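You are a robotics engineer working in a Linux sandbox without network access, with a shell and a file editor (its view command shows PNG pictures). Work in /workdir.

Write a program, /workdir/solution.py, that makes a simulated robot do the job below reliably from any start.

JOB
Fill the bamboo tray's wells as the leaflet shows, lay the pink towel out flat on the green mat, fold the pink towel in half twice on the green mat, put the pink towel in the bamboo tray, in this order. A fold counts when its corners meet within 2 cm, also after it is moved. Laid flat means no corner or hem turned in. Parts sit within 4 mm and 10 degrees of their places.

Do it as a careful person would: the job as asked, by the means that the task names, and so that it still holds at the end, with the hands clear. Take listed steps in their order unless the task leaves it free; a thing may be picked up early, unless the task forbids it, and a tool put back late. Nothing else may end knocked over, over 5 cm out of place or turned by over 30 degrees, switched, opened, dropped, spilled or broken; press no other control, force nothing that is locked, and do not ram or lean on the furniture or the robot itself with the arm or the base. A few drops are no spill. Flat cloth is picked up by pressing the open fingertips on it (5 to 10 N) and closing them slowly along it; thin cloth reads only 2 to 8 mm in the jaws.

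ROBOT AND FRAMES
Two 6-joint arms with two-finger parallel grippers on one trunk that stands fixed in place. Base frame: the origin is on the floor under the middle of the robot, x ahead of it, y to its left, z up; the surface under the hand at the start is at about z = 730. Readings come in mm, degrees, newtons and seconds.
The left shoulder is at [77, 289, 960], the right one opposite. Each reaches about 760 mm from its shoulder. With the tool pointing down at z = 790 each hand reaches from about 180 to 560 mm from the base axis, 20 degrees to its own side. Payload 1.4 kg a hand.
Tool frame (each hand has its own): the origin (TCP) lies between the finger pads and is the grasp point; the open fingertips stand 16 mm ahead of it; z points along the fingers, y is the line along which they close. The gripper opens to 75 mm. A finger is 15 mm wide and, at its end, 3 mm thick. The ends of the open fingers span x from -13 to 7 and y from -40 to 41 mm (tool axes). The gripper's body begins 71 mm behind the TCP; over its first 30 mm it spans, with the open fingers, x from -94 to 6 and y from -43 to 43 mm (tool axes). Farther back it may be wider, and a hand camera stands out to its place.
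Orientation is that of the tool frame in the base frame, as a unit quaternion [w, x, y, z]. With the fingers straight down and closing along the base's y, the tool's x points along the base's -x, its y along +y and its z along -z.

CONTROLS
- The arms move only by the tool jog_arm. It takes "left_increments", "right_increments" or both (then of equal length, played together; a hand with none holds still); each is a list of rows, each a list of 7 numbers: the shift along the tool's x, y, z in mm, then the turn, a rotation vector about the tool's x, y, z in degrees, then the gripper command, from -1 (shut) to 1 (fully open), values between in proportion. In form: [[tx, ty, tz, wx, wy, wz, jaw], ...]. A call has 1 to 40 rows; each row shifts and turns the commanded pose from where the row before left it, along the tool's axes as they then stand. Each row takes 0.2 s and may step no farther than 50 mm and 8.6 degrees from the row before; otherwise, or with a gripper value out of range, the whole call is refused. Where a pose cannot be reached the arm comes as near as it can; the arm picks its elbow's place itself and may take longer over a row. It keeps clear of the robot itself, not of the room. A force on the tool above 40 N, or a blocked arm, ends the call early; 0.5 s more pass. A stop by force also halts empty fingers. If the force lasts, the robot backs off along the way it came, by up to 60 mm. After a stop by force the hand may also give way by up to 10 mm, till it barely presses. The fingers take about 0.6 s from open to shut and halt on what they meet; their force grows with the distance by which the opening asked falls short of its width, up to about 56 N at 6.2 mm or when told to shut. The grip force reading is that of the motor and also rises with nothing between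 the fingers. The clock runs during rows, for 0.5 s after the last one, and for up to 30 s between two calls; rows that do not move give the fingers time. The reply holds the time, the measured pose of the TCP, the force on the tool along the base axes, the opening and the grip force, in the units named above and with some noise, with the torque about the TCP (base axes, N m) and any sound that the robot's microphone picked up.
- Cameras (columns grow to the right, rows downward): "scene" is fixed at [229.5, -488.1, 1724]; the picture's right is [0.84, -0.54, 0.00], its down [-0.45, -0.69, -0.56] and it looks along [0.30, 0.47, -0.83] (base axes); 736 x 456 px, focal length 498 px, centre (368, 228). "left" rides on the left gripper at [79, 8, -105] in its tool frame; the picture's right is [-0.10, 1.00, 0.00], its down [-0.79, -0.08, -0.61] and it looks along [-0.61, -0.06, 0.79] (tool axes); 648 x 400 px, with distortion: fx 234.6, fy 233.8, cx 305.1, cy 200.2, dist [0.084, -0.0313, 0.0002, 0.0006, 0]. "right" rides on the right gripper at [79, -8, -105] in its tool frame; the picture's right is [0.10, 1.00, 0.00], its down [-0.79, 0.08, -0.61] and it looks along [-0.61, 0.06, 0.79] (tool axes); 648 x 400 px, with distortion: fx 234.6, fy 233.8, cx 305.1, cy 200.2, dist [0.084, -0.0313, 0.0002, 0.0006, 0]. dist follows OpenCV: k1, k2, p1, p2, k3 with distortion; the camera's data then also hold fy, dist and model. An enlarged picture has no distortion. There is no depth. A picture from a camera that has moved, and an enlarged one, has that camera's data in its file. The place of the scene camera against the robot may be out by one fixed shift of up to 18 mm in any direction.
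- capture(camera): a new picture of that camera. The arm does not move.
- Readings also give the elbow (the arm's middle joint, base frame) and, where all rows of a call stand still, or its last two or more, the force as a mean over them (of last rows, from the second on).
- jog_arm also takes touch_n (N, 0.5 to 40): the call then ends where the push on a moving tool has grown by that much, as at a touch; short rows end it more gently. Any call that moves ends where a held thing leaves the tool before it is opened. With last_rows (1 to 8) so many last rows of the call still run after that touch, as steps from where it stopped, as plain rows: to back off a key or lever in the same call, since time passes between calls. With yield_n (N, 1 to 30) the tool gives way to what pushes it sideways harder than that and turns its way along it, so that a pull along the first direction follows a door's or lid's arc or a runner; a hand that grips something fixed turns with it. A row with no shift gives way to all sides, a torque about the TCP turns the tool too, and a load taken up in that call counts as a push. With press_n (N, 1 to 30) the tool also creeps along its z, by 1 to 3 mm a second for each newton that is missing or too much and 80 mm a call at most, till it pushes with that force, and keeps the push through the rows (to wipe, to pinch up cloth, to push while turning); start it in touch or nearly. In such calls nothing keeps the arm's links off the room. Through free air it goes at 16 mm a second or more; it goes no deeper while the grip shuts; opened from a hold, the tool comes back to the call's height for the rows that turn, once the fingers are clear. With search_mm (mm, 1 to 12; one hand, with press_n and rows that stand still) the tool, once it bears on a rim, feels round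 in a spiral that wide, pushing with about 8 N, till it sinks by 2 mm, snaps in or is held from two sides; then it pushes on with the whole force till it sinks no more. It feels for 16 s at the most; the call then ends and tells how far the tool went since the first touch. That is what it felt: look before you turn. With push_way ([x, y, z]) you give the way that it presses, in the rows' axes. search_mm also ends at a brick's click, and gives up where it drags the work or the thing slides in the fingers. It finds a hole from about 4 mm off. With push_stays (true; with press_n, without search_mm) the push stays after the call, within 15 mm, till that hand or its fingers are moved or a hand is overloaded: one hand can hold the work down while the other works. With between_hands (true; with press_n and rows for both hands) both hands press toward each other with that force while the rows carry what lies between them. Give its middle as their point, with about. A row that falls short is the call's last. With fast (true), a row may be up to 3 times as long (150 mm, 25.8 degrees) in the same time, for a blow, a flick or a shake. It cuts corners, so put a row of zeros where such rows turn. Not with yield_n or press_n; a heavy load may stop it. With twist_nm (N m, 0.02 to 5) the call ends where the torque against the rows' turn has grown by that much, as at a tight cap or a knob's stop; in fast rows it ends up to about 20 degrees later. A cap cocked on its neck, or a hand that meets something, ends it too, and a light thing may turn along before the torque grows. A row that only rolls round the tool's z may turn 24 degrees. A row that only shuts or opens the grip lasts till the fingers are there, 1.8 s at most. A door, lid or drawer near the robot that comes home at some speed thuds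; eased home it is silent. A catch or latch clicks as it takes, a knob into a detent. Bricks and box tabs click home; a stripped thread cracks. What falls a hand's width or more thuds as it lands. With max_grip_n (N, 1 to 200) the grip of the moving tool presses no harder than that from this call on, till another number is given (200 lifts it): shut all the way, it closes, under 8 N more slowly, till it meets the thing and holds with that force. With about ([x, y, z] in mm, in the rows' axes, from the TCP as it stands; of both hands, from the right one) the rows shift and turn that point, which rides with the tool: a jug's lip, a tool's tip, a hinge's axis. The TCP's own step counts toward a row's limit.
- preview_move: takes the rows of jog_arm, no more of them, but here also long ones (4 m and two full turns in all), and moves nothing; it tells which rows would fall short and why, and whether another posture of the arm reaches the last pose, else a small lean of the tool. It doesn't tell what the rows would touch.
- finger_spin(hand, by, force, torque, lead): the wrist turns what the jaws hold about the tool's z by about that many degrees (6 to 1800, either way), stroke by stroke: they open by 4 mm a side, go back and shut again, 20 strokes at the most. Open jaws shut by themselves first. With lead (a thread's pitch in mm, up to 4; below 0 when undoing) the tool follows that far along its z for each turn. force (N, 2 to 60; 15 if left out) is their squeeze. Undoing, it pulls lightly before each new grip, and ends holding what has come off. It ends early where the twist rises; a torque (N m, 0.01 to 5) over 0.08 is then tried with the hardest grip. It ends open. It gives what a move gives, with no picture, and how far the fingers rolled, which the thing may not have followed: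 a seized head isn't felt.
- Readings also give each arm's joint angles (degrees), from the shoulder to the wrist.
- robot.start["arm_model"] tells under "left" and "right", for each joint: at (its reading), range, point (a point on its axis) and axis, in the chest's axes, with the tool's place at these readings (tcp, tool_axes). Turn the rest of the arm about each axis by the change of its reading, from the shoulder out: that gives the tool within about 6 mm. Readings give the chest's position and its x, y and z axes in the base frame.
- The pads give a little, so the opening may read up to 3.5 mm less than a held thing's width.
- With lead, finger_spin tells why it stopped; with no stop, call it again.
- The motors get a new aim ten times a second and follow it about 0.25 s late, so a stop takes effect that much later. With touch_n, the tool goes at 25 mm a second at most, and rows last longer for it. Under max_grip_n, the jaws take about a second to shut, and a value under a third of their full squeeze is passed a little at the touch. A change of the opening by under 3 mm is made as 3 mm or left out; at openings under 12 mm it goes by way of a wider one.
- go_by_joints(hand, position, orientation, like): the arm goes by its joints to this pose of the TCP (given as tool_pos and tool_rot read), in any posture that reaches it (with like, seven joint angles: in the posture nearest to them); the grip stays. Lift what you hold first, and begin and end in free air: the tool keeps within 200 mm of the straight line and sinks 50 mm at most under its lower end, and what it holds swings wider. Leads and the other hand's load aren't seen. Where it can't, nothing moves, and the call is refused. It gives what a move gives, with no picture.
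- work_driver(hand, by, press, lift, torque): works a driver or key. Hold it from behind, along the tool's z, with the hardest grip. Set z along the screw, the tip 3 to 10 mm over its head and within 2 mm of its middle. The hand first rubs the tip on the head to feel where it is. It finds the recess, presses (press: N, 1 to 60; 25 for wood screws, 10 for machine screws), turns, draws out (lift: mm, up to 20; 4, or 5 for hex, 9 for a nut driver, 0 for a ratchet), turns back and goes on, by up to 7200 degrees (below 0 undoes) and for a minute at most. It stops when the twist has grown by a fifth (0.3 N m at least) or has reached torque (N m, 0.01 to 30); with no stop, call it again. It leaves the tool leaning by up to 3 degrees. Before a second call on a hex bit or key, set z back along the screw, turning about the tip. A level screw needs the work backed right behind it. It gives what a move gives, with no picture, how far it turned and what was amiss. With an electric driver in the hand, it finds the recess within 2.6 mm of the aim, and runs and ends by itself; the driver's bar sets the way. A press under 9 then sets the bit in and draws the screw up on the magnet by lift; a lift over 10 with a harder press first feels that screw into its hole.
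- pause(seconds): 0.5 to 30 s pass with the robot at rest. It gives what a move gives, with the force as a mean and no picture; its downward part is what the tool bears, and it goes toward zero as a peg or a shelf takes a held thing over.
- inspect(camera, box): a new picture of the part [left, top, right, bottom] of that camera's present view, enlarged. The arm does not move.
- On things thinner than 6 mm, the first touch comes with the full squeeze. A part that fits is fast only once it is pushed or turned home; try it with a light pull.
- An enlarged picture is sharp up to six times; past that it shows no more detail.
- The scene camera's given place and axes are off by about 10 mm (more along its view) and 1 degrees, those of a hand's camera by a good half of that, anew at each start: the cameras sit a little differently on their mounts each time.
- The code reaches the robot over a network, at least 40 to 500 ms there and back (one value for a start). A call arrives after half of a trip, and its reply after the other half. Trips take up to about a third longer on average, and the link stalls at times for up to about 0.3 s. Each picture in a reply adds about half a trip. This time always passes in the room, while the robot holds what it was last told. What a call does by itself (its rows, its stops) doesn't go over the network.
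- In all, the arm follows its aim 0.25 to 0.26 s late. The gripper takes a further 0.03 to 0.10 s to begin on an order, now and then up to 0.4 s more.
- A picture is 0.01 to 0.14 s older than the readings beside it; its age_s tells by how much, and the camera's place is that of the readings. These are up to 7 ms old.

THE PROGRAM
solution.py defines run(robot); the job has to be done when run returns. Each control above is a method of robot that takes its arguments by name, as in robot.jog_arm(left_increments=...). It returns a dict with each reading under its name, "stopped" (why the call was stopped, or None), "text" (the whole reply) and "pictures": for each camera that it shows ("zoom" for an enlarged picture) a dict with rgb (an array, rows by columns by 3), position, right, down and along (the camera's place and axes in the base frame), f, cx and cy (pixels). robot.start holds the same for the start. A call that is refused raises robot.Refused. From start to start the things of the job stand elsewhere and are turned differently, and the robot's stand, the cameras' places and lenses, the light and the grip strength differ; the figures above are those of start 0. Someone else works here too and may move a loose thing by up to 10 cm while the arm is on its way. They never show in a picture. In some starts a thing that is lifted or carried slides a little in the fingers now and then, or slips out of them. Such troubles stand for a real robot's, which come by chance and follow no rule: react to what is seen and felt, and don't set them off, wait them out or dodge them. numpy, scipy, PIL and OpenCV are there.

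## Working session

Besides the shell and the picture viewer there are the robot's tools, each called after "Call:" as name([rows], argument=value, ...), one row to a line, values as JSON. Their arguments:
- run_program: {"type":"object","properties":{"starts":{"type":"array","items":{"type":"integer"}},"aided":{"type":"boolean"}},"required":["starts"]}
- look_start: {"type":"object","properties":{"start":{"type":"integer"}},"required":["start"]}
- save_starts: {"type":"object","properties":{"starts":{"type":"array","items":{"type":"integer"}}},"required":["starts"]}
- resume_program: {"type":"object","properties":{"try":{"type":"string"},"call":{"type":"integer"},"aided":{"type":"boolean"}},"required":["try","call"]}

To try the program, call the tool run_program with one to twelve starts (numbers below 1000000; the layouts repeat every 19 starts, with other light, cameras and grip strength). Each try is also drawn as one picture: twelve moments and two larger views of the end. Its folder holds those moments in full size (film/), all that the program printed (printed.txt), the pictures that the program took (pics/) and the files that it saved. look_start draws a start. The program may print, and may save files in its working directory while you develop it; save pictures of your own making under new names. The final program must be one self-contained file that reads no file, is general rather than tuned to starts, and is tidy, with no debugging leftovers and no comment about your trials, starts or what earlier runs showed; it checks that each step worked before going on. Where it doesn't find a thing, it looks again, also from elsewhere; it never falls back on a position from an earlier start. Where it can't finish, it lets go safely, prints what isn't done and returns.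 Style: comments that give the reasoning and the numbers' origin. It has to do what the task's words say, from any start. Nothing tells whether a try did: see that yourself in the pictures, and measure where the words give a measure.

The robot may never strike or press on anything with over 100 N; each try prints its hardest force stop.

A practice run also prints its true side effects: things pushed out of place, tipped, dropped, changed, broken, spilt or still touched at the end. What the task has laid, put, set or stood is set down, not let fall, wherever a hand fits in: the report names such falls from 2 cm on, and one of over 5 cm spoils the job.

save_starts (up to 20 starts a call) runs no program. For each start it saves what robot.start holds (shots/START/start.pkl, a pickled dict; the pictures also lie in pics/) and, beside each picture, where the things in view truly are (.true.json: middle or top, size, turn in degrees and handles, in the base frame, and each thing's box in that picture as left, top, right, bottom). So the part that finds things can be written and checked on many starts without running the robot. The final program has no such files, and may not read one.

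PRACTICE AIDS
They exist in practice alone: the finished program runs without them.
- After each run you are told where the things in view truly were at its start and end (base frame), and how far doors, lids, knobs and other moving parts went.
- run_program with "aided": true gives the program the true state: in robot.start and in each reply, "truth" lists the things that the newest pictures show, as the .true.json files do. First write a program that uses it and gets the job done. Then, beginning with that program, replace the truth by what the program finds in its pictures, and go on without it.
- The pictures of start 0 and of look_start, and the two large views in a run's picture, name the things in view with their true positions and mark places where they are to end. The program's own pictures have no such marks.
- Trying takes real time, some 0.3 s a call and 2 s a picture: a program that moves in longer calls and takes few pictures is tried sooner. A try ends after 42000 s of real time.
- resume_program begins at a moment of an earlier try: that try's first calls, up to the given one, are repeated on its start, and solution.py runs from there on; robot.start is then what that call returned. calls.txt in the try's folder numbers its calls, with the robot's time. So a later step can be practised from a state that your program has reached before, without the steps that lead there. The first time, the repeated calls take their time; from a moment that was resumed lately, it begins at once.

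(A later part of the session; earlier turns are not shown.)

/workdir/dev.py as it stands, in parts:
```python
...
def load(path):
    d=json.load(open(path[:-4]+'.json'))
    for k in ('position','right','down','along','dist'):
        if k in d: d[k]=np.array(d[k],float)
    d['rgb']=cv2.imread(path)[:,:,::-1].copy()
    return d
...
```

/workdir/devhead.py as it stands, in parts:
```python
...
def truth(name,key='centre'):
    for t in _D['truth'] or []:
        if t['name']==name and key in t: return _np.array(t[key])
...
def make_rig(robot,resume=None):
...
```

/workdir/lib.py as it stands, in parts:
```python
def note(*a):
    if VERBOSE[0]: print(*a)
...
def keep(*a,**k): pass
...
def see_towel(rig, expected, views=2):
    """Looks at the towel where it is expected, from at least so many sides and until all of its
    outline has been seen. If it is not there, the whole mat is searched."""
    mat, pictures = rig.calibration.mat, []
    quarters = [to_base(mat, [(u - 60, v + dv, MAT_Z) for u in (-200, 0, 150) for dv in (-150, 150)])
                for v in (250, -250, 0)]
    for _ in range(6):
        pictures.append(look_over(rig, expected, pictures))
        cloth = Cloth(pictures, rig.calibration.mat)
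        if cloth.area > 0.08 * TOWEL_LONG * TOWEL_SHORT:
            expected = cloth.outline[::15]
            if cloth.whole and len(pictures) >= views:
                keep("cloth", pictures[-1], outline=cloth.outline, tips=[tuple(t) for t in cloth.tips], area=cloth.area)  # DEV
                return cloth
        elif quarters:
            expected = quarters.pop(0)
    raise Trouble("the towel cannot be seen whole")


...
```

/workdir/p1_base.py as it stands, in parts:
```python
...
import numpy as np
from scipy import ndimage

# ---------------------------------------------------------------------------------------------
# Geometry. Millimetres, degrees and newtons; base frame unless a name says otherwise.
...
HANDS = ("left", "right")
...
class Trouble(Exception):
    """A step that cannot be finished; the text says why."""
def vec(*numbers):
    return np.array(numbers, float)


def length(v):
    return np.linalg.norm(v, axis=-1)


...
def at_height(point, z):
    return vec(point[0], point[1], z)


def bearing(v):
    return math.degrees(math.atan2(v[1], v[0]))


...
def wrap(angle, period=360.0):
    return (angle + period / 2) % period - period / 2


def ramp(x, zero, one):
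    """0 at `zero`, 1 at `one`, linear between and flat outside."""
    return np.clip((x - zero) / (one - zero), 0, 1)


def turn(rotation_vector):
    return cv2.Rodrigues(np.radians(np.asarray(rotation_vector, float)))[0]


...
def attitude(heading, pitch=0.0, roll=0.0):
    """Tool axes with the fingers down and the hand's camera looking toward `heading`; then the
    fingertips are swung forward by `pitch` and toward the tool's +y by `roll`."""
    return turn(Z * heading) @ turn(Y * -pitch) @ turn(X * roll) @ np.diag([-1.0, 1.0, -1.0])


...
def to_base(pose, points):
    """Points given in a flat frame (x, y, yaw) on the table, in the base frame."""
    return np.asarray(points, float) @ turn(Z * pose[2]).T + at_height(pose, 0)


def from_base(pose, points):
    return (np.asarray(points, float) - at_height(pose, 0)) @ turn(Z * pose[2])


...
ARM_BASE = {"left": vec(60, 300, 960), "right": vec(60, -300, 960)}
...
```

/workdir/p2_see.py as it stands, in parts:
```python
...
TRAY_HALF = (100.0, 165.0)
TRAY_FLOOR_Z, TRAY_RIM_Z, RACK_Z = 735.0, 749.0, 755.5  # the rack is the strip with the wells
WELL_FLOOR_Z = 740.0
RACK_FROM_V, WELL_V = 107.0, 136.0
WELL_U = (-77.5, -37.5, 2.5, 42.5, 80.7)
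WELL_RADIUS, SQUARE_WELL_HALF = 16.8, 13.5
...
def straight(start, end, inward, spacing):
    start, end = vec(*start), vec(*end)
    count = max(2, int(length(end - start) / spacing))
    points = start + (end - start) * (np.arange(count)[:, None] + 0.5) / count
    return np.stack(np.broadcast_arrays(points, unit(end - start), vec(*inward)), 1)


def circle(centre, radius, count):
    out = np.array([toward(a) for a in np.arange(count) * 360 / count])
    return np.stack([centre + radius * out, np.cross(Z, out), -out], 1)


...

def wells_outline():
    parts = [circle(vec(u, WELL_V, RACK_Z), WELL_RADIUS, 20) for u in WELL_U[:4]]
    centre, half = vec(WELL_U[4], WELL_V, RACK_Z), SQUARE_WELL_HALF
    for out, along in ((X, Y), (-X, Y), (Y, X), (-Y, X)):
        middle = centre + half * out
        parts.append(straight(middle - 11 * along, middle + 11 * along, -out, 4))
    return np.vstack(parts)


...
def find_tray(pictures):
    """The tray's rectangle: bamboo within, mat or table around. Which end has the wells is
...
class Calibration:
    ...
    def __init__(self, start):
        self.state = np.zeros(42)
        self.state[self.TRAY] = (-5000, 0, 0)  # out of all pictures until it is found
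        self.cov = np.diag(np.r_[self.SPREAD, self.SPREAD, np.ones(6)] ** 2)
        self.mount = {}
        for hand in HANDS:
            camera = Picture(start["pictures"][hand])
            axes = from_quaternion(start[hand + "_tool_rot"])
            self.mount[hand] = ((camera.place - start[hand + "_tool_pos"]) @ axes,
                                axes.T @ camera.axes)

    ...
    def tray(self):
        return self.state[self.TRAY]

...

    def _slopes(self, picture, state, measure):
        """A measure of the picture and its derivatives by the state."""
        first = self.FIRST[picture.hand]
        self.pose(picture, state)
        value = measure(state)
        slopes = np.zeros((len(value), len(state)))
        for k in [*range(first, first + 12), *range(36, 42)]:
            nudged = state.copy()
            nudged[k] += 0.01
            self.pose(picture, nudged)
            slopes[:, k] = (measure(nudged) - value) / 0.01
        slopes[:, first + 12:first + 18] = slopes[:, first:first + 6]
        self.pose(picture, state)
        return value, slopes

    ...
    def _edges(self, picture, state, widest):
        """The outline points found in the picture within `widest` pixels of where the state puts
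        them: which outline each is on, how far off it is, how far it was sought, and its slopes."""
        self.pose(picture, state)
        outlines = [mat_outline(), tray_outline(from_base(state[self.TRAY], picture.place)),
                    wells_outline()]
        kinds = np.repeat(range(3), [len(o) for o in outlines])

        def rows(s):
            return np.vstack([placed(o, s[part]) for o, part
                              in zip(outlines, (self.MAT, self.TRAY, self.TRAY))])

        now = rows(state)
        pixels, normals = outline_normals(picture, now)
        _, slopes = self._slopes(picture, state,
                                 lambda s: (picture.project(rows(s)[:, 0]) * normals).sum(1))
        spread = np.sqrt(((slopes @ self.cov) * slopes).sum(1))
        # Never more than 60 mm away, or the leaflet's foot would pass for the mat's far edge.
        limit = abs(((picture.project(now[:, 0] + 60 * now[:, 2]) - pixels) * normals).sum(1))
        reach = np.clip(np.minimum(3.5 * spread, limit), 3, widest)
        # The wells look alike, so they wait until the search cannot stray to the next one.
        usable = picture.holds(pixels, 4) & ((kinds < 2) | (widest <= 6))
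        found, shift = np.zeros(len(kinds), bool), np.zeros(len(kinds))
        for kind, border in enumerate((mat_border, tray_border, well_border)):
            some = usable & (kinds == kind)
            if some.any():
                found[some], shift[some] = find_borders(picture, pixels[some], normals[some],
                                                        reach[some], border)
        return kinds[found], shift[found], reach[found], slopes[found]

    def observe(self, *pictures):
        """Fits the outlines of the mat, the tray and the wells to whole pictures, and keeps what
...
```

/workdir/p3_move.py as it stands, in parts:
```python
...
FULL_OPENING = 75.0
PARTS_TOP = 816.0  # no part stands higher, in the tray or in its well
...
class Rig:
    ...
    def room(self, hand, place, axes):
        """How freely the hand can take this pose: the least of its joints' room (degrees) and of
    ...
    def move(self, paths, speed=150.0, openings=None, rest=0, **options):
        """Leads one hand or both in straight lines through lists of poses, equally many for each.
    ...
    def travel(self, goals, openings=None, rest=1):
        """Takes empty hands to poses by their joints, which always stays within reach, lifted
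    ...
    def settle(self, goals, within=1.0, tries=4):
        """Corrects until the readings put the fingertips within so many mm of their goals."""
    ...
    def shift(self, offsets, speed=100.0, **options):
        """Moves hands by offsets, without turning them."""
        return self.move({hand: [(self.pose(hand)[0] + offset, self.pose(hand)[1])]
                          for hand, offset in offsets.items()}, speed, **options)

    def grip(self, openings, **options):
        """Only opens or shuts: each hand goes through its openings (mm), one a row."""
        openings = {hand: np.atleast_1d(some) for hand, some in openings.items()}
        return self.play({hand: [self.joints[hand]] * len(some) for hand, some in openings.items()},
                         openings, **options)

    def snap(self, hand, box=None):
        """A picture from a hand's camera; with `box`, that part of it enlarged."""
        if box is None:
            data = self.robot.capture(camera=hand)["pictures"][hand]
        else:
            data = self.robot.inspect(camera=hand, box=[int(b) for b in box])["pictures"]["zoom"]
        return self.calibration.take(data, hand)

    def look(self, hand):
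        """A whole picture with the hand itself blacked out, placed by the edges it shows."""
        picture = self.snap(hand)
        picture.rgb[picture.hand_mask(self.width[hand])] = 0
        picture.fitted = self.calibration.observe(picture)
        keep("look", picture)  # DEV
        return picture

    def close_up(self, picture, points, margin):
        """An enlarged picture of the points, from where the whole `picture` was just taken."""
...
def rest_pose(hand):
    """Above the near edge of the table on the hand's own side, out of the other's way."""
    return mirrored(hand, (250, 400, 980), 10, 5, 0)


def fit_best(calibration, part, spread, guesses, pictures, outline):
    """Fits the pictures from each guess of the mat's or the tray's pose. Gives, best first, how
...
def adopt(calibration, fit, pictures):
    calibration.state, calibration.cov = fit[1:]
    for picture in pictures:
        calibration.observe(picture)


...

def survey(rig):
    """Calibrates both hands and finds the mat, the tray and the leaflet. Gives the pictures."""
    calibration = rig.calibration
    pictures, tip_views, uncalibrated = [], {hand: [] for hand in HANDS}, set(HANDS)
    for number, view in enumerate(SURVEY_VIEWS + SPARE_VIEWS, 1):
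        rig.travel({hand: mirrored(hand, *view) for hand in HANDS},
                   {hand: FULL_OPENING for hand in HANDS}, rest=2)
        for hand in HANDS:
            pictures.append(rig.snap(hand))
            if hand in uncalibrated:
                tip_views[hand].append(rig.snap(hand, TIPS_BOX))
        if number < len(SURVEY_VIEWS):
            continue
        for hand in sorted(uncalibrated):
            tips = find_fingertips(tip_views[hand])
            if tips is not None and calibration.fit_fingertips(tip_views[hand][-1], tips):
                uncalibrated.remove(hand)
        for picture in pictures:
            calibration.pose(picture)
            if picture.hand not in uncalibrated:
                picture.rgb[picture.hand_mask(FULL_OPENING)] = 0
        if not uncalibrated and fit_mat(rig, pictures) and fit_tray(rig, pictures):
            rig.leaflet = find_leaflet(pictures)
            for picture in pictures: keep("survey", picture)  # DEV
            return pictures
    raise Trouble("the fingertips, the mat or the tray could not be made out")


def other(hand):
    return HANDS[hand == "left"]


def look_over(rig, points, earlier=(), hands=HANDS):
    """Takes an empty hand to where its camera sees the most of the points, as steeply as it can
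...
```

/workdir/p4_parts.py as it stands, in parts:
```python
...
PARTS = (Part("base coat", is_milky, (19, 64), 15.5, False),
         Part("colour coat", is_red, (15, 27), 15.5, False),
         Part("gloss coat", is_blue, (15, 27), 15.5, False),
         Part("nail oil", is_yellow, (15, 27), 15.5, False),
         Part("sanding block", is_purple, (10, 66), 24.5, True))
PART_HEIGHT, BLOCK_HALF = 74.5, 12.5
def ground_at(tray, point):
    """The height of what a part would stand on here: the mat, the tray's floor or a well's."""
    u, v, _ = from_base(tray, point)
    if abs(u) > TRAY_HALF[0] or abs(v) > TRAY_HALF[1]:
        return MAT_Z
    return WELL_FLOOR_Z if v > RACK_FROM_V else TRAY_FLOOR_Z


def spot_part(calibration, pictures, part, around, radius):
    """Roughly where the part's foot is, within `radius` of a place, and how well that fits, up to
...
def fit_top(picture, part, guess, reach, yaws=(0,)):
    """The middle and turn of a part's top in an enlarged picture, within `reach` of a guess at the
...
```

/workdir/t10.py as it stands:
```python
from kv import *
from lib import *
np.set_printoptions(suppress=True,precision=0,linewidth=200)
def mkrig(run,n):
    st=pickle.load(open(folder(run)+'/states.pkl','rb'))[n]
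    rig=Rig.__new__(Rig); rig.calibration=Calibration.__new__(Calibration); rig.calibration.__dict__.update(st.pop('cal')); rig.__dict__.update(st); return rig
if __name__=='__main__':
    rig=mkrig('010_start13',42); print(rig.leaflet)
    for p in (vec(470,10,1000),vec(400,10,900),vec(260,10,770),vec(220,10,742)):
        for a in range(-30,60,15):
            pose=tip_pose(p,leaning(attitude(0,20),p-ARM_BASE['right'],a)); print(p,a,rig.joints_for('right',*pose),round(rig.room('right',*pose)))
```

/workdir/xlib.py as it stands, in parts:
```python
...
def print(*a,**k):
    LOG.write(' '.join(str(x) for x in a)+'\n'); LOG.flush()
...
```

```bash
cd /workdir && cat >> p4_parts.py <<'E'


def well_of(calibration, number):
    return to_base(calibration.tray, (WELL_U[number], WELL_V, WELL_FLOOR_Z))


def shows_tray(picture):
    return picture.fitted[1:].sum() >= 25


def view_tray(rig, earlier=()):
    """A picture of the tray from above. If the tray isn't where it was, it is found anew."""
    calibration = rig.calibration
    for _ in range(3):
        corners = to_base(calibration.tray, [(u, v, PARTS_TOP) for u in (-110, 0, 110)
                                             for v in (-150, 0, 165)])
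        pictures = [look_over(rig, corners, earlier)]
        if shows_tray(pictures[0]):
            return pictures[0]
        pictures.append(look_over(rig, corners, [*earlier, *pictures]))
        refit_tray(rig, pictures)
    raise Trouble("the tray cannot be made out")


def find_parts(rig, seated):
    """The feet of all five parts. Those in `seated` are only checked in their wells, and leave
    that set if they are not there. More views are taken until every part has been seen."""
    calibration, pictures = rig.calibration, []
    for _ in range(4):
        pictures.append(view_tray(rig, pictures))
        wells = [well_of(calibration, number) for number in range(len(PARTS))]
        doubtful = set(seated)
        if seated:
            tops = [well + PART_HEIGHT * Z for well in wells]
            close = rig.close_up(pictures[-1], tops, 20)
            for number in seated:
                top, _, contrast = fit_top(close, PARTS[number], tops[number], 4, [calibration.tray[2]])
                note("seated?", number, top - tops[number], contrast)  # DEV
                if contrast > 0.35 and length(top - tops[number]) < 3.5:
                    doubtful.remove(number)
        if doubtful and len(pictures) > 1:
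            seated -= doubtful
            doubtful = set()
        spots = [(well, 1) if number in seated
                 else spot_part(calibration, pictures, part, at_height(calibration.tray, 0), 260)
                 for number, (part, well) in enumerate(zip(PARTS, wells))]
        note("spots", [(f.round(), round(float(s), 2)) for f, s in spots])  # DEV
        spots = dev_spots(rig, spots)  # DEV
        if not doubtful and min(score for _, score in spots) > 0.2:
            feet = [foot for foot, _ in spots]
            rig.standing = [(*from_base(calibration.tray, foot)[:2], 18, 18) for foot in feet]
            calibration.empty_wells = set(range(len(PARTS))) - seated
            return feet
    raise Trouble("not all of the parts can be seen standing")


# ---------------------------------------------------------------------------------------------
# Filling the wells
# ---------------------------------------------------------------------------------------------

# The point between the pads that goes on a part's axis, 7 mm under its top: the fingertips then
# end 7 mm above a bottle's shoulder.
PADS, HOLD_HEIGHT = vec(-3, 0, 0), PART_HEIGHT - 7
PART_GRIP = 25  # N: many times a bottle's weight, yet gentle on the foam block
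# Outer corners of a finger (x, thickness, z in tool axes), which widens like a wedge from its end.
FINGER_POINTS = np.array([(x, thick, z) for z, back, thick in ((16, -13, 3), (0, -28, 8), (-20, -46, 14))
                          for x in (back, back / 2, 7)], float)


def part_pose(foot, axes):
    return foot + HOLD_HEIGHT * Z - axes @ PADS, axes


def finger_gap(pose, opening, feet):
    """The least distance between the fingers and the upper halves of the parts with these feet."""
    finger = FINGER_POINTS + Y * opening / 2
    points = pose[0] + np.vstack([finger, finger * (1, -1, 1)]) @ pose[1].T
    gaps = [np.maximum(length((points - foot)[:, :2]) - radius, points[:, 2] - foot[2] - PART_HEIGHT)
            for foot, radius in feet]
    return min(gap.min() for gap in gaps)


def plan_grasp(rig, number, feet, yaw):
    """The hand, its axes at the part, and its turn on the way to the well. The part stays upright,
    so one pitch has to reach both places; and it is turned no more than it must be."""
    part, foot, well = PARTS[number], feet[number], well_of(rig.calibration, number)
    others = [(feet[k], 17 if PARTS[k].square else 9) for k in range(len(PARTS)) if k != number]
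    square_up = wrap(rig.calibration.tray[2] - yaw, 90) if part.square else 0
    options = []
    for hand in HANDS:
        radial = bearing(well - ARM_BASE[hand])
        for heading, pitch, spin in itertools.product(
                yaw + np.arange(0, 360, 90 if part.square else 15), range(-20, 41, 5),
                (0, 90, -90) if part.square else (0, 40, -40)):
            cost = (abs(pitch - 5) + abs(wrap(heading - radial)) / 6 + 2 * abs(spin)
                    + length(well - ARM_BASE[hand]) / 10)
            options.append((cost, hand, heading, pitch, spin + square_up))
    for _, hand, heading, pitch, spin in sorted(options):
        axes = attitude(heading, pitch)
        ends = [(foot, axes, part.width + 26), (well, turn(Z * spin) @ axes, part.width + 11)]
        if all(rig.room(hand, *part_pose(point + up * Z, held)) > 2
               and finger_gap(part_pose(point, held), opening, others) > 1.5
               for point, held, opening in ends for up in (0, 55)):
            return hand, axes, spin
    raise Trouble(f"no hand can take the {part.name} to its well")


def way_to_well(tray, start, number, others):
    """Places for a carried part's foot up to the front of its well. It goes round the others
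    12 mm above the tray's floor, so that a slip would be no fall, and over them only if it must."""
    gate = to_base(tray, (WELL_U[number], WELL_V - 48, 0))
    others = np.array(others) * (1, 1, 0)
    nodes = np.vstack([start * (1, 1, 0), gate] + [circle(foot, 48, 8)[:, 0] for foot in others])
    legs = nodes[None] - nodes[:, None]
    costs = length(legs) + 1e-3
    for foot in others:
        along = np.clip(((foot - nodes[:, None]) * legs).sum(-1) / costs**2, 0, 1)
        costs[length(nodes[:, None] + along[..., None] * legs - foot) < 41] = np.inf
    _, before = csgraph.dijkstra(costs, indices=1, return_predecessors=True)
    if before[0] < 0:
        return [at_height(point, PARTS_TOP + 8) for point in (start, to_base(tray, (WELL_U[number], WELL_V, 0)))]
    node, way = 0, [nodes[0]]
    while node != 1:
        way += [*np.linspace(nodes[node], nodes[before[node]], 2 + int(costs[node, before[node]] / 15))[1:]]
        node = before[node]
    u, v, _ = from_base(tray, way).T
    from_walls = np.min([TRAY_HALF[0] - abs(u), v + TRAY_HALF[1], RACK_FROM_V - v], 0)
    return [at_height(point, RACK_Z + 12 - 20 * ramp(gap, 26, 46)) for point, gap in zip(way, from_walls)]


def sight_part(rig, hand, part, foot, yaw):
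    """Looks at a part close before the open hand, and gives its foot and turn; None if it or the
    tray has been moved away."""
    picture = rig.look(hand)
    rough, score = spot_part(rig.calibration, [picture], part, foot, 30)
    note("sight", part.name, rough - foot, score, picture.fitted)  # DEV
    rough, score = dev_spots(rig, [(rough, score)], PARTS.index(part))[0]  # DEV
    if score < 0.15 or not shows_tray(picture):
        return None
    top = rough + PART_HEIGHT * Z
    close = rig.close_up(picture, circle(top, 30, 8)[:, 0], 0)
    top, yaw, contrast = fit_top(close, part, top, 12, yaw + np.arange(-45, 45, 5) * part.square)
    note("top", top - rough, yaw, contrast)  # DEV
    return (top - PART_HEIGHT * Z, yaw) if contrast > 0.35 else None


def press_down(rig, hand, force, rows, openings=None, **options):
    """Lets the hand creep straight down till it presses with that force, for so many rows."""
    down = [round(float(k), 3) for k in -rig.pose(hand)[1][2]]
    return rig.grip({hand: [rig.jaw[hand]] * rows if openings is None else openings},
                    press_n=force, push_way=down, **options)


class Held:
    """A part in a hand: where its foot is, and its upright, in that hand's axes."""

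    def __init__(self, rig, hand, part, foot, yaw):
        self.rig, self.hand, self.part = rig, hand, part
        picture, top = self._top_seen(foot + PART_HEIGHT * Z, yaw, 6)
        place, axes = picture.tool
        self.foot_in_tool = (top - PART_HEIGHT * Z - place) @ axes
        self.axes_in_tool = axes.T @ turn(Z * self.yaw)

    def _top_seen(self, top, yaw, reach):
        picture = self.rig.snap(self.hand, HELD_BOX)
        keep("held", picture)  # DEV
        top, self.yaw, self.contrast = fit_top(picture, self.part, top, reach, [yaw])
        return picture, top

    def foot(self):
        place, axes = self.rig.pose(self.hand)
        return place + axes @ self.foot_in_tool

    def pose(self, foot, yaw):
        axes = turn(Z * yaw) @ self.axes_in_tool.T
        return foot - axes @ self.foot_in_tool, axes

    def is_there(self):
        return abs(self.rig.width[self.hand] - self.part.width) < 3

    def follow_slide(self):
        """If the top shows elsewhere than it did, the part has slid down along its upright."""
        axes = self.rig.pose(self.hand)[1]
        top = self.foot() + PART_HEIGHT * Z
        picture, seen = self._top_seen(top, bearing((axes @ self.axes_in_tool)[:, 0]), 9)
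        out, seen_out = (length((point - picture.place)[:2]) for point in (top, seen))
        slide = (picture.place[2] - top[2]) * (out / seen_out - 1)
        note("slide", seen - top, slide, self.contrast)  # DEV
        if self.contrast > 0.3 and abs(slide) > 1.5:
            self.foot_in_tool -= slide * self.axes_in_tool[:, 2]


HELD_BOX = (225, 130, 385, 240)  # the part of a hand camera's view that lies between the fingers


def take_part(rig, number, feet):
    """Grips a part by its top. Gives it as Held, with its turn for the well; None if it was not
    where it had been seen."""
    part, yaw = PARTS[number], rig.calibration.tray[2]
    for _ in range(3):
        planned = feet[number], yaw
        hand, axes, spin = plan_grasp(rig, number, feet, yaw)
        note("plan", part.name, hand, bearing(-axes[:, 0]), math.degrees(math.asin(-axes[2, 0])), spin)  # DEV
        rig.travel({hand: part_pose(feet[number] + 50 * Z, axes), other(hand): rest_pose(other(hand))},
                   {hand: part.width + 26}, rest=2)
        seen = sight_part(rig, hand, part, feet[number], yaw)
        if seen is None:
            return None
        feet[number], yaw = seen
        if length(feet[number] - planned[0]) < 10 and abs(yaw - planned[1]) < 8:
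            break
    else:
        return None
    axes = turn(Z * (yaw - planned[1])) @ axes
    if not rig.move({hand: [part_pose(feet[number] + up * Z, axes) for up in (32, 0)]}, 70, rest=1):
        return None
    # A finger that meets the cap first would tip the bottle, so the hand is centred once more.
    picture = rig.look(hand)
    top, yaw, contrast = fit_top(rig.snap(hand, HELD_BOX), part, feet[number] + PART_HEIGHT * Z, 6, [yaw])
    note("centre", top - feet[number], contrast, picture.fitted, (rig.pose(hand)[0] - part_pose(top - PART_HEIGHT * Z, axes)[0]) @ axes)  # DEV
    if contrast < 0.3:
        return None
    feet[number] = top - PART_HEIGHT * Z
    rig.settle({hand: part_pose(feet[number], axes)}, within=1.2, tries=2)
    rig.grip({hand: [part.width + 8, 0]}, rest=1, max_grip_n=PART_GRIP)
    held = Held(rig, hand, part, feet[number], yaw)
    dev_held(rig, held, "gripped")  # DEV
    return (held, held.yaw + spin) if held.is_there() else None


def sink_part(rig, held, number, yaw):
    """Lowers the held part into its well, aiming by pictures that show both. True once it stands
    on the well's floor."""
    hand, calibration = held.hand, rig.calibration

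    def above(height):
        square = yaw + wrap(calibration.tray[2] - yaw, 90) if held.part.square else yaw
        return held.pose(at_height(well_of(calibration, number), RACK_Z + height), square)

    def depth():
        return RACK_Z - held.foot()[2]

    for _ in range(3):
        rig.move({hand: [above(14)]}, 80, rest=2)
        if not shows_tray(rig.look(hand)) or not held.is_there():
            return False
        held.follow_slide()
        # Coming down in steps leaves friction on the side where it will be inside the well.
        for height in (9, 5, 2.5):
            rig.move({hand: [above(height)]}, 40, rest=1)
            if height == 5:
                rig.look(hand)
            dev_held(rig, held, f"over {height}", number)  # DEV
        rig.move({hand: [above(-4)]}, 25)
        press_down(rig, hand, 3, 8)
        dev_held(rig, held, "pressed", number)  # DEV
        if depth() < 9 and held.is_there():
            press_down(rig, hand, 8, 4, search_mm=5)
            dev_held(rig, held, "searched", number)  # DEV
        if depth() >= 9:
            return True
        rig.shift({hand: 12 * Z}, 40)
    return False


def leave_part(rig, hand):
    """Opens by 5 mm a side, which keeps the fingers off the next well's part, and rises clear."""
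    rig.grip({hand: min(rig.width[hand] + 11, FULL_OPENING)}, rest=1)
    place, axes = rig.pose(hand)
    rig.move({hand: [(at_height(place, max(place[2], PARTS_TOP + 40)), axes)]}, 100)


def seat_part(rig, number, feet):
    """One try at taking a part to its well; it ends with the hands empty and above the parts."""
    taken = take_part(rig, number, feet)
    seated = False
    if taken is not None:
        held, yaw = taken
        start, hand = feet[number], held.hand
        first_yaw = held.yaw
        way = way_to_well(rig.calibration.tray, start, number, feet[:number] + feet[number + 1:])
        poses = [held.pose(point, angle) for point, angle in zip(way, np.linspace(first_yaw, yaw, len(way)))]
        rig.move({hand: poses[:1]}, 50)
        if held.is_there():
            rig.move({hand: poses}, 110)
        seated = held.is_there() and sink_part(rig, held, number, yaw)
        if not seated and held.is_there():  # back to where it stood, to be gripped afresh
            rig.move({hand: poses[::-1] + [held.pose(start + 8 * Z, first_yaw)]}, 80)
            press_down(rig, hand, 3, 8)
    for hand in HANDS:
        if rig.pose(hand)[0][2] < PARTS_TOP + 35:
            leave_part(rig, hand)
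    return seated


def fill_wells(rig):
    seated, tries = set(), collections.Counter()
    while True:
        feet = find_parts(rig, seated)
        number = min(set(range(len(PARTS))) - seated, default=None)
        if number is None:
            return
        tries[number] += 1
        if tries[number] > 5:
            raise Trouble(f"the {PARTS[number].name} does not go into its well")
        if seat_part(rig, number, feet):
            seated.add(number)
            rig.calibration.empty_wells.discard(number)
E
python3 - <<'E'
import re
s=open('/workdir/p1_base.py').read()
s=s.replace("from scipy import ndimage\n","from scipy import ndimage\nfrom scipy.sparse import csgraph\n")
open('/workdir/p1_base.py','w').write(s)
s=open('/workdir/p2_see.py').read()
s=s.replace('''def wells_outline():
    parts = [circle(vec(u, WELL_V, RACK_Z), WELL_RADIUS, 20) for u in WELL_U[:4]]
    centre, half = vec(WELL_U[4], WELL_V, RACK_Z), SQUARE_WELL_HALF
    for out, along in ((X, Y), (-X, Y), (Y, X), (-Y, X)):
        middle = centre + half * out
        parts.append(straight(middle - 11 * along, middle + 11 * along, -out, 4))
    return np.vstack(parts)
''','''def wells_outline(numbers):
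    rims = [circle(vec(u, WELL_V, RACK_Z), WELL_RADIUS, 20) for u in WELL_U[:4]]
    middles = vec(WELL_U[4], WELL_V, RACK_Z) + SQUARE_WELL_HALF * np.array([X, -X, Y, -Y])
    rims.append(np.vstack([straight(middle - 11 * along, middle + 11 * along, inward, 4) for
                           middle, along, inward in zip(middles, (Y, Y, X, X), (-X, X, -Y, Y))]))
    return np.array(rims)[sorted(numbers)].reshape(-1, 3, 3)
''')
s=s.replace("                    wells_outline()]","                    wells_outline(self.empty_wells)]")
s=s.replace("        self.mount = {}\n","        self.empty_wells = set(range(len(WELL_U)))  # a filled well's rim is hidden\n        self.mount = {}\n")
s=s.replace("    def _slopes(self",'''    def loosen_tray(self):
        """The tray is light, so between two pictures it may have been nudged by a millimetre."""
        self.cov[self.TRAY, self.TRAY] += np.diag(vec(0.7, 0.7, 0.2) ** 2)

    def _slopes(self''')
open('/workdir/p2_see.py','w').write(s)
s=open('/workdir/p3_move.py').read()
s=s.replace("        picture.fitted = self.calibration.observe(picture)\n","        self.calibration.loosen_tray()\n        picture.fitted = self.calibration.observe(picture)\n")
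s=s.replace("def survey(rig):",'''def refit_tray(rig, pictures):
    """Fits a tray that has been shifted. Its wells may be filled by now, so the end that has them
    is taken to point about as it did."""
    pose = find_tray(pictures)
    if pose is not None:
        pose[2] = rig.calibration.tray[2] + wrap(pose[2] - rig.calibration.tray[2], 180)
        best, = fit_best(rig.calibration, Calibration.TRAY, (15, 15, 4), [pose], pictures, 1)
        if best[0] > 30 * len(pictures):
            adopt(rig.calibration, best, pictures)


def survey(rig):''')
open('/workdir/p3_move.py','w').write(s)
E
cat >> exphead.py <<'E'
NAMES=['base coat bottle','colour coat bottle','gloss coat bottle','nail oil bottle','sanding block']
USE_TRUTH=[False]
def in_tray(rig,name):
    """true place of a thing, carried over to the calibration's frame by way of the tray"""
    T=truth('bamboo tray'); tp=vec(T[0],T[1],float(truth('bamboo tray','yaw')))
    for t in _D['truth']:
        if t['name']=='bamboo tray' and 'centre' in t: tp[2]=t['yaw']
    return to_base(rig.calibration.tray,from_base(tp,truth(name)))
def dev_spots(rig,spots,first=0):
    if not _D['truth'] or any(truth(n) is None for n in NAMES): return spots
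    tr=[in_tray(rig,n)-37*Z for n in NAMES[first:first+len(spots)]]
    note('SPOTERR',[((f-t)[:2].round().astype(int).tolist(),round(float(s),2)) for (f,s),t in zip(spots,tr)])
    return [(at_height(t,ground_at(rig.calibration.tray,t)),1) for t in tr] if USE_TRUTH[0] else spots
def dev_held(rig,held,tag,number=None):
    f=held.foot(); s=''
    if number is not None: s=(f-well_of(rig.calibration,number))@turn(Z*rig.calibration.tray[2])
    note('HELD',tag,'w',rig.width[held.hand],'foot in tool',held.foot_in_tool,'vs well',s,'F',rig.reply.get(held.hand+'_ft_force'))
E
cat > exp.py <<'E'
def run(robot):
    USE_TRUTH[0]=True
    rig=make_rig(robot)
    survey(rig); fill_wells(rig); note('DONE')
    rig.travel({h:rest_pose(h) for h in HANDS})
E
python3 build.py exp.py && cat > t19.py <<'E'
from t10 import *
import time
L=pickle.load(open('layouts.pkl','rb')); print(type(L), list(L.items())[:1] if isinstance(L,dict) else L[:1])
E
python3 t19.py | cut -c1-1500; cat t14.py
```

```text
<class 'dict'> [(0, {'base coat bottle': {'name': 'base coat bottle', 'centre': [485.0, -305.0, 772.0], 'size': [31.0, 31.0, 74.0], 'yaw': -90.0, 'tilt': 0, 'foot_top_z': [735.0, 809.0], 'box': [1, 214, 56, 257]}, 'colour coat bottle': {'name': 'colour coat bottle', 'centre': [420.0, -255.0, 772.0], 'size': [31.0, 31.0, 74.0], 'yaw': -90.0, 'tilt': 0, 'foot_top_z': [735.0, 809.0], 'box': [-14, 178, 50, 223]}, 'gloss coat bottle': {'name': 'gloss coat bottle', 'centre': [355.0, -205.0, 772.0], 'size': [31.0, 31.0, 74.0], 'yaw': -90.0, 'tilt': 0, 'foot_top_z': [735.0, 809.0], 'box': [-34, 132, 41, 177]}, 'nail oil bottle': {'name': 'nail oil bottle', 'centre': [490.0, -205.0, 772.0], 'size': [31.0, 31.0, 74.0], 'yaw': -90.0, 'tilt': 0, 'foot_top_z': [735.0, 809.0], 'box': [62, 207, 112, 250]}, 'sanding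 block': {'name': 'sanding block', 'centre': [350.0, -303.0, 772.0], 'size': [25.0, 25.0, 75.0], 'yaw': -90.0, 'tilt': 0, 'foot_top_z': [735.0, 810.0], 'box': [-88, 143, -19, 193]}, 'pink towel': {'name': 'pink towel', 'centre': [453.0, 241.0, 753.0], 'corners': [[350.0, 171.0, 733.0], [558.0, 184.0, 749.0], [616.0, 284.0, 733.0], [413.0, 319.0, 733.0]], 'top_z': 801.0, 'own_corners': [[498.0, 336.0, 733.0], [398.0, 247.0, 733.0], [350.0, 171.0, 733.0], [616.0, 284.0, 733.0]], 'lies_open': 0.3, 'box': [286, 74, 427, 220]}, 'green mat': {'name': 'green mat', 'top': [560.0, 65.0, 730.0], 'size': [880.0, 600.0], 'yaw': 90.0}, 'bamboo tray': {'name': 'bamboo tray', 'top': [424.0, -255
import json,glob,numpy as np
for n in range(19):
    T={}
    for f in glob.glob(f'shots/{n}/pics/*.true.json'):
        for t in json.load(open(f))['things']:
            T[(t['name'],'centre' in t)]=t
    m=T.get(('green mat',False)); tr=T.get(('bamboo tray',True)); tw=T.get(('pink towel',True))
    others=sorted({k[0] for k in T}-{'green mat','bamboo tray','pink towel','base coat bottle','colour coat bottle','gloss coat bottle','nail oil bottle','sanding block'})
    print(n,'mat',m and m['top'][:2],'tray',tr and tr['centre'][:2],tr and tr['yaw'],'c2,c3',tw and [[int(x) for x in c[:2]] for c in tw['own_corners'][2:]],others[:3])
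```

```bash
cd /workdir && cat > t19.py <<'E'
from t10 import *
import time
L=pickle.load(open('layouts.pkl','rb'))
names=['base coat bottle','colour coat bottle','gloss coat bottle','nail oil bottle','sanding block']
UV=[(50,35),(0,-30),(-50,-95),(-50,40),(48,-100)]
LAY={0:(560,65,450,-255,-90),1:(460,165,350,-155,-90),2:(510,-35,400,-355,-90),3:(560,-35,450,-355,-90),4:(510,15,425,-244,-175),5:(560,-35,508,-296,-175),6:(610,-35,500,-355,-90),7:(560,65,455,-206,-76),8:(560,115,494,-111,161),9:(510,15,400,-305,-90),10:(460,65,350,-255,-90),11:(510,115,400,-205,-90),12:(510,-35,411,-335,-88),14:(510,165,400,-155,-90),17:(560,15,450,-305,-90)}
def fake(n):
    rig=mkrig('026_start15',127); c=rig.calibration; c.state[:36]=0; m=LAY[n]; c.state[36:42]=(m[0],m[1],0,*m[2:]); c.empty_wells=set(range(5))
    lf=L[n].get('leaflet'); rig.leaflet=to_base((*lf['centre'][:2],lf['yaw']+90),(-96+40,0,0))+Z*(lf['yaw']+90) if lf else None
    return rig
if __name__=='__main__':
  for n in LAY:
    rig=fake(n); c=rig.calibration; feet=[to_base(c.tray,(*uv,735)) for uv in UV]; s=f'{n} lf{rig.leaflet}'; t=time.time()
    for k in range(5):
        rig.standing=[(*from_base(c.tray,f)[:2],18,18) for f in feet]
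        try:
            h,ax,spin=plan_grasp(rig,k,feet,c.tray[2]); w=way_to_well(c.tray,feet[k],k,feet[:k]+feet[k+1:])
            s+=f' | {h[0]} h{bearing(-ax[:,0]):.0f} p{math.degrees(math.asin(-ax[2,0])):.0f} s{spin:.0f} n{len(w)}'
        except Trouble as e: s+=' | X'
        feet[k]=well_of(c,k)
    print(s,round(time.time()-t,1))
E
python3 t19.py
```

```text
0 lfNone | r h15 p20 s0 n11 | r h15 p15 s0 n11 | r h-0 p15 s0 n15 | r h-0 p15 s0 n8 | r h-0 p15 s0 n14 0.1
1 lf[641. 116.   1.] | r h30 p5 s0 n11 | r h30 p5 s0 n11 | r h75 p5 s0 n15 | r h15 p5 s0 n8 | r h90 p5 s0 n14 0.1
2 lf[643. -83.   5.] | r h-0 p5 s0 n11 | r h-0 p5 s0 n11 | r h-0 p5 s0 n15 | r h-15 p5 s0 n8 | r h-0 p10 s0 n14 0.1
3 lfNone | r h-0 p15 s0 n11 | r h-0 p15 s0 n11 | r h-0 p15 s0 n15 | r h-15 p20 s0 n8 | r h-0 p20 s0 n14 0.1
4 lfNone | r h-10 p5 s0 n12 | r h-10 p5 s0 n11 | r h-10 p5 s0 n15 | r h-10 p5 s0 n8 | r h5 p5 s0 n14 0.1
5 lfNone | r h-10 p20 s0 n12 | r h-10 p15 s0 n11 | r h-10 p10 s0 n15 | r h-10 p10 s0 n8 | r h5 p5 s0 n14 0.1
6 lfNone | r h-0 p25 s0 n11 | r h-0 p25 s0 n11 | r h-0 p30 s0 n15 | r h-15 p30 s0 n8 | r h-0 p30 s0 n14 0.3
7 lfNone | r h29 p20 s0 n11 | r h14 p20 s0 n11 | r h14 p20 s0 n14 | r h14 p20 s0 n8 | r h14 p20 s0 n14 0.2
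8 lfNone | r h11 p5 s0 n12 | r h-4 p5 s0 n11 | r h11 p25 s0 n15 | r h-4 p5 s0 n8 | r h-19 p15 s0 n14 0.1
9 lfNone | r h15 p5 s0 n11 | r h-0 p5 s0 n11 | r h-0 p5 s0 n15 | r h-0 p5 s0 n8 | r h-0 p5 s0 n14 0.1
10 lf[625.  73. -15.] | r h15 p5 s0 n11 | r h15 p5 s0 n11 | r h-45 p5 s0 n15 | r h-0 p5 s0 n8 | r h-90 p5 s0 n14 0.1
11 lfNone | r h15 p10 s0 n11 | r h15 p10 s0 n11 | r h15 p5 s0 n15 | r h-0 p5 s0 n8 | r h-0 p5 s0 n14 0.1
12 lf[ 687. -109.   12.] | r h2 p5 s0 n11 | r h2 p5 s0 n11 | r h2 p5 s0 n15 | r h-43 p5 s0 n8 | r h2 p10 s0 n14 0.1
14 lf[653.  44.   6.] | r h30 p15 s0 n11 | r h15 p10 s0 n11 | r h15 p10 s0 n15 | r h15 p5 s0 n8 | r h-0 p5 s0 n14 0.1
17 lfNone | r h15 p15 s0 n11 | r h-0 p15 s0 n11 | r h-0 p15 s0 n15 | r h-0 p15 s0 n8 | r h-0 p15 s0 n14 0.1
```

Call:
run_program(starts=[6,8,13,28], aided=true)

```text
start 6: the program ran to its end; ended at 47 s after 32 calls; force stops 0; side effects: none; picture: runs/035_start6/film.png
truly, at the start (base frame, mm): base coat bottle middle [535.0, -405.0, 772.0], turned -90.0 degrees; colour coat bottle middle [470.0, -355.0, 772.0], turned -90.0 degrees; gloss coat bottle middle [405.0, -305.0, 772.0], turned -90.0 degrees; nail oil bottle middle [540.0, -305.0, 772.0], turned -90.0 degrees; sanding block middle [400.0, -403.0, 772.0], turned -90.0 degrees; pink towel middle [584.0, 148.0, 753.0], its own corners [[656.0, 228.0, 733.0], [540.0, 166.0, 733.0], [472.0, 119.0, 733.0], [735.0, 155.0, 733.0]], 28% lying open; green mat top [610.0, -35.0, 730.0], turned 90.0 degrees; bamboo tray top [473.0, -355.0, 735.0], turned -90.0 degrees; bamboo tray middle [500.0, -355.0, 743.0], turned -90.0 degrees; swatch stick middle [574.0, -568.0, 748.0], turned 89.0 degrees; swatch stick middle [608.0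, -568.0, 748.0], turned 90.0 degrees
truly, at the end (base frame, mm): base coat bottle middle [535.0, -405.0, 772.0], turned -90.0 degrees; colour coat bottle middle [470.0, -355.0, 772.0], turned -90.0 degrees; gloss coat bottle middle [405.0, -305.0, 772.0], turned -90.0 degrees; nail oil bottle middle [540.0, -305.0, 772.0], turned -90.0 degrees; sanding block middle [400.0, -403.0, 772.0], turned -90.0 degrees; pink towel middle [584.0, 148.0, 753.0], its own corners [[656.0, 228.0, 733.0], [540.0, 166.0, 733.0], [472.0, 119.0, 733.0], [735.0, 155.0, 733.0]], 28% lying open; green mat top [610.0, -35.0, 730.0], turned 90.0 degrees; bamboo tray top [473.0, -355.0, 735.0], turned -90.0 degrees; bamboo tray middle [500.0, -355.0, 743.0], turned -90.0 degrees; swatch stick middle [574.0, -568.0, 748.0], turned 89.0 degrees; swatch stick middle [608.0, -568.0, 748.0], turned 90.0 degrees; swatch stick middle [641.0, -568.0, 748.0], turned 91.0 degrees; swatch stick middle [679.0, -568.0, 748.0], turned 89.0 degrees; stick rest middle [660.0, -570.0, 737.0], turned -90.0 degrees; swatch stick middle [713.0, -568.0, 748.0], turned 90.0 degrees; swatch stick middle [746.0, -568.0, 748.0], turned 91.0 degrees
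EXC Trouble('the tray cannot be made out')

start 8: the program ran to its end; ended at 312 s after 160 calls; force stops 0; side effects: none; picture: runs/035_start8/film.png
truly, at the start (base frame, mm): base coat bottle middle [435.0, -128.0, 772.0], turned 161.0 degrees; colour coat bottle middle [504.0, -83.0, 772.0], turned 161.0 degrees; gloss coat bottle middle [572.0, -37.0, 772.0], turned 161.0 degrees; nail oil bottle middle [528.0, -165.0, 772.0], turned 161.0 degrees; sanding block middle [481.0, -1.0, 772.0], turned 161.0 degrees; pink towel middle [535.0, 327.0, 752.0], its own corners [[610.0, 407.0, 733.0], [486.0, 353.0, 734.0], [418.0, 314.0, 733.0], [691.0, 312.0, 734.0]], 29% lying open; green mat top [560.0, 115.0, 730.0], turned 90.0 degrees; bamboo tray top [503.0, -86.0, 735.0], turned 161.0 degrees; swatch stick middle [524.0, -418.0, 748.0], turned 89.0 degrees; swatch stick middle [558.0, -418.0, 748.0], turned 90.0 degrees; swatch stick middle [591.0, -418.0, 748.0], turned 91.0 degrees; stick rest middle [610.0, -420.0, 737.0], turned -90.0 degrees; swatch stick middle [629.0, -418.0, 748.0], turned 89.0 degrees; bamboo tray middle [494.0, -111.0, 743.0], turned 161.0 degrees; fan stand middle [575.0, -635.0, 762.0], turned -90.0 degrees; swatch stick middle [663.0, -418.0, 748.0], turned 90.0 degrees
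truly, at the end (base frame, mm): base coat bottle middle [523.0, -266.0, 775.0], turned 161.0 degrees; colour coat bottle middle [485.0, -252.0, 775.0], turned 161.0 degrees; gloss coat bottle middle [405.0, -246.0, 771.0], turned 85.0 degrees; nail oil bottle middle [528.0, -165.0, 772.0], turned 161.0 degrees; sanding block middle [481.0, -1.0, 772.0], turned 161.0 degrees; pink towel middle [535.0, 327.0, 752.0], its own corners [[610.0, 407.0, 733.0], [486.0, 353.0, 734.0], [418.0, 314.0, 733.0], [691.0, 312.0, 734.0]], 29% lying open; green mat top [560.0, 115.0, 730.0], turned 90.0 degrees; bamboo tray top [502.0, -86.0, 735.0], turned 161.0 degrees; bamboo tray middle [494.0, -111.0, 743.0], turned 161.0 degrees
EXC Trouble('the gloss coat does not go into its well')

start 13: the program ran to its end; ended at 205 s after 127 calls; force stops 0; side effects: none; picture: runs/035_start13/film.png
truly, at the start (base frame, mm): base coat bottle middle [385.0, -305.0, 772.0], turned -90.0 degrees; colour coat bottle middle [320.0, -255.0, 772.0], turned -90.0 degrees; gloss coat bottle middle [255.0, -205.0, 772.0], turned -90.0 degrees; nail oil bottle middle [390.0, -205.0, 772.0], turned -90.0 degrees; sanding block middle [250.0, -303.0, 772.0], turned -90.0 degrees; pink towel middle [364.0, 247.0, 754.0], its own corners [[390.0, 349.0, 733.0], [308.0, 241.0, 733.0], [270.0, 169.0, 733.0], [502.0, 301.0, 733.0]], 26% lying open; green mat top [460.0, 65.0, 730.0], turned 90.0 degrees; bamboo tray top [324.0, -255.0, 735.0], turned -90.0 degrees; bamboo tray middle [350.0, -255.0, 743.0], turned -90.0 degrees; leaflet middle [680.0, -93.0, 863.0], turned -82.0 degrees; swatch stick middle [424.0, -468.0, 748.0], turned 89.0 degrees; swatch stick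 middle [458.0, -468.0, 748.0], turned 90.0 degrees; swatch stick middle [492.0, -468.0, 748.0], turned 91.0 degrees
truly, at the end (base frame, mm): base coat bottle middle [472.0, -181.0, 766.0], turned -74.0 degrees; colour coat bottle middle [321.0, -254.0, 772.0], turned -90.0 degrees; gloss coat bottle middle [256.0, -204.0, 772.0], turned -90.0 degrees; nail oil bottle middle [391.0, -204.0, 772.0], turned -90.0 degrees; sanding block middle [251.0, -302.0, 772.0], turned -90.0 degrees; pink towel middle [364.0, 247.0, 754.0], its own corners [[390.0, 349.0, 733.0], [308.0, 241.0, 733.0], [270.0, 169.0, 733.0], [502.0, 301.0, 733.0]], 26% lying open; green mat top [460.0, 65.0, 730.0], turned 90.0 degrees; bamboo tray top [325.0, -254.0, 735.0], turned -90.0 degrees; bamboo tray middle [351.0, -254.0, 743.0], turned -90.0 degrees; swatch stick middle [424.0, -468.0, 748.0], turned 89.0 degrees; swatch stick middle [458.0, -468.0, 748.0], turned 90.0 degrees; swatch stick middle [492.0, -468.0, 748.0], turned 91.0 degrees
EXC Trouble('the base coat does not go into its well')

start 28: the program ran to its end; ended at 549 s after 400 calls; force stops 0; side effects: none; picture: runs/035_start28/film.png
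truly, at the start (base frame, mm): base coat bottle middle [435.0, -355.0, 772.0], turned -90.0 degrees; colour coat bottle middle [370.0, -305.0, 772.0], turned -90.0 degrees; gloss coat bottle middle [305.0, -255.0, 772.0], turned -90.0 degrees; nail oil bottle middle [440.0, -255.0, 772.0], turned -90.0 degrees; sanding block middle [300.0, -353.0, 772.0], turned -90.0 degrees; pink towel middle [430.0, 200.0, 755.0], its own corners [[479.0, 296.0, 733.0], [383.0, 202.0, 733.0], [327.0, 128.0, 733.0], [563.0, 257.0, 733.0]], 27% lying open; green mat top [510.0, 15.0, 730.0], turned 90.0 degrees; bamboo tray top [373.0, -305.0, 735.0], turned -90.0 degrees; swatch stick middle [474.0, -518.0, 748.0], turned 89.0 degrees; swatch stick middle [508.0, -518.0, 748.0], turned 90.0 degrees; bamboo tray middle [400.0, -305.0, 743.0], turned -90.0 degrees; swatch stick middle [541.0, -518.0, 748.0], turned 91.0 degrees; stick rest middle [560.0, -520.0, 737.0], turned -90.0 degrees; swatch stick middle [579.0, -518.0, 748.0], turned 89.0 degrees; swatch stick middle [613.0, -518.0, 748.0], turned 90.0 degrees
truly, at the end (base frame, mm): base coat bottle middle [559.0, -229.0, 775.0], turned -90.0 degrees; colour coat bottle middle [542.0, -268.0, 780.0], turned -98.0 degrees; gloss coat bottle middle [558.0, -309.0, 775.0], turned -94.0 degrees; nail oil bottle middle [557.0, -349.0, 775.0], turned -91.0 degrees; sanding block middle [320.0, -349.0, 772.0], turned -91.0 degrees; pink towel middle [430.0, 200.0, 755.0], its own corners [[479.0, 296.0, 733.0], [383.0, 202.0, 733.0], [327.0, 128.0, 733.0], [563.0, 257.0, 733.0]], 27% lying open; green mat top [510.0, 15.0, 730.0], turned 90.0 degrees; bamboo tray top [395.0, -303.0, 735.0], turned -91.0 degrees; bamboo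 tray middle [422.0, -303.0, 743.0], turned -91.0 degrees; leaflet middle [716.0, -114.0, 863.0], turned -92.0 degrees; swatch stick middle [474.0, -518.0, 748.0], turned 89.0 degrees; swatch stick middle [508.0, -518.0, 748.0], turned 90.0 degrees; swatch stick middle [541.0, -518.0, 748.0], turned 91.0 degrees
EXC Trouble('the colour coat does not go into its well')
```

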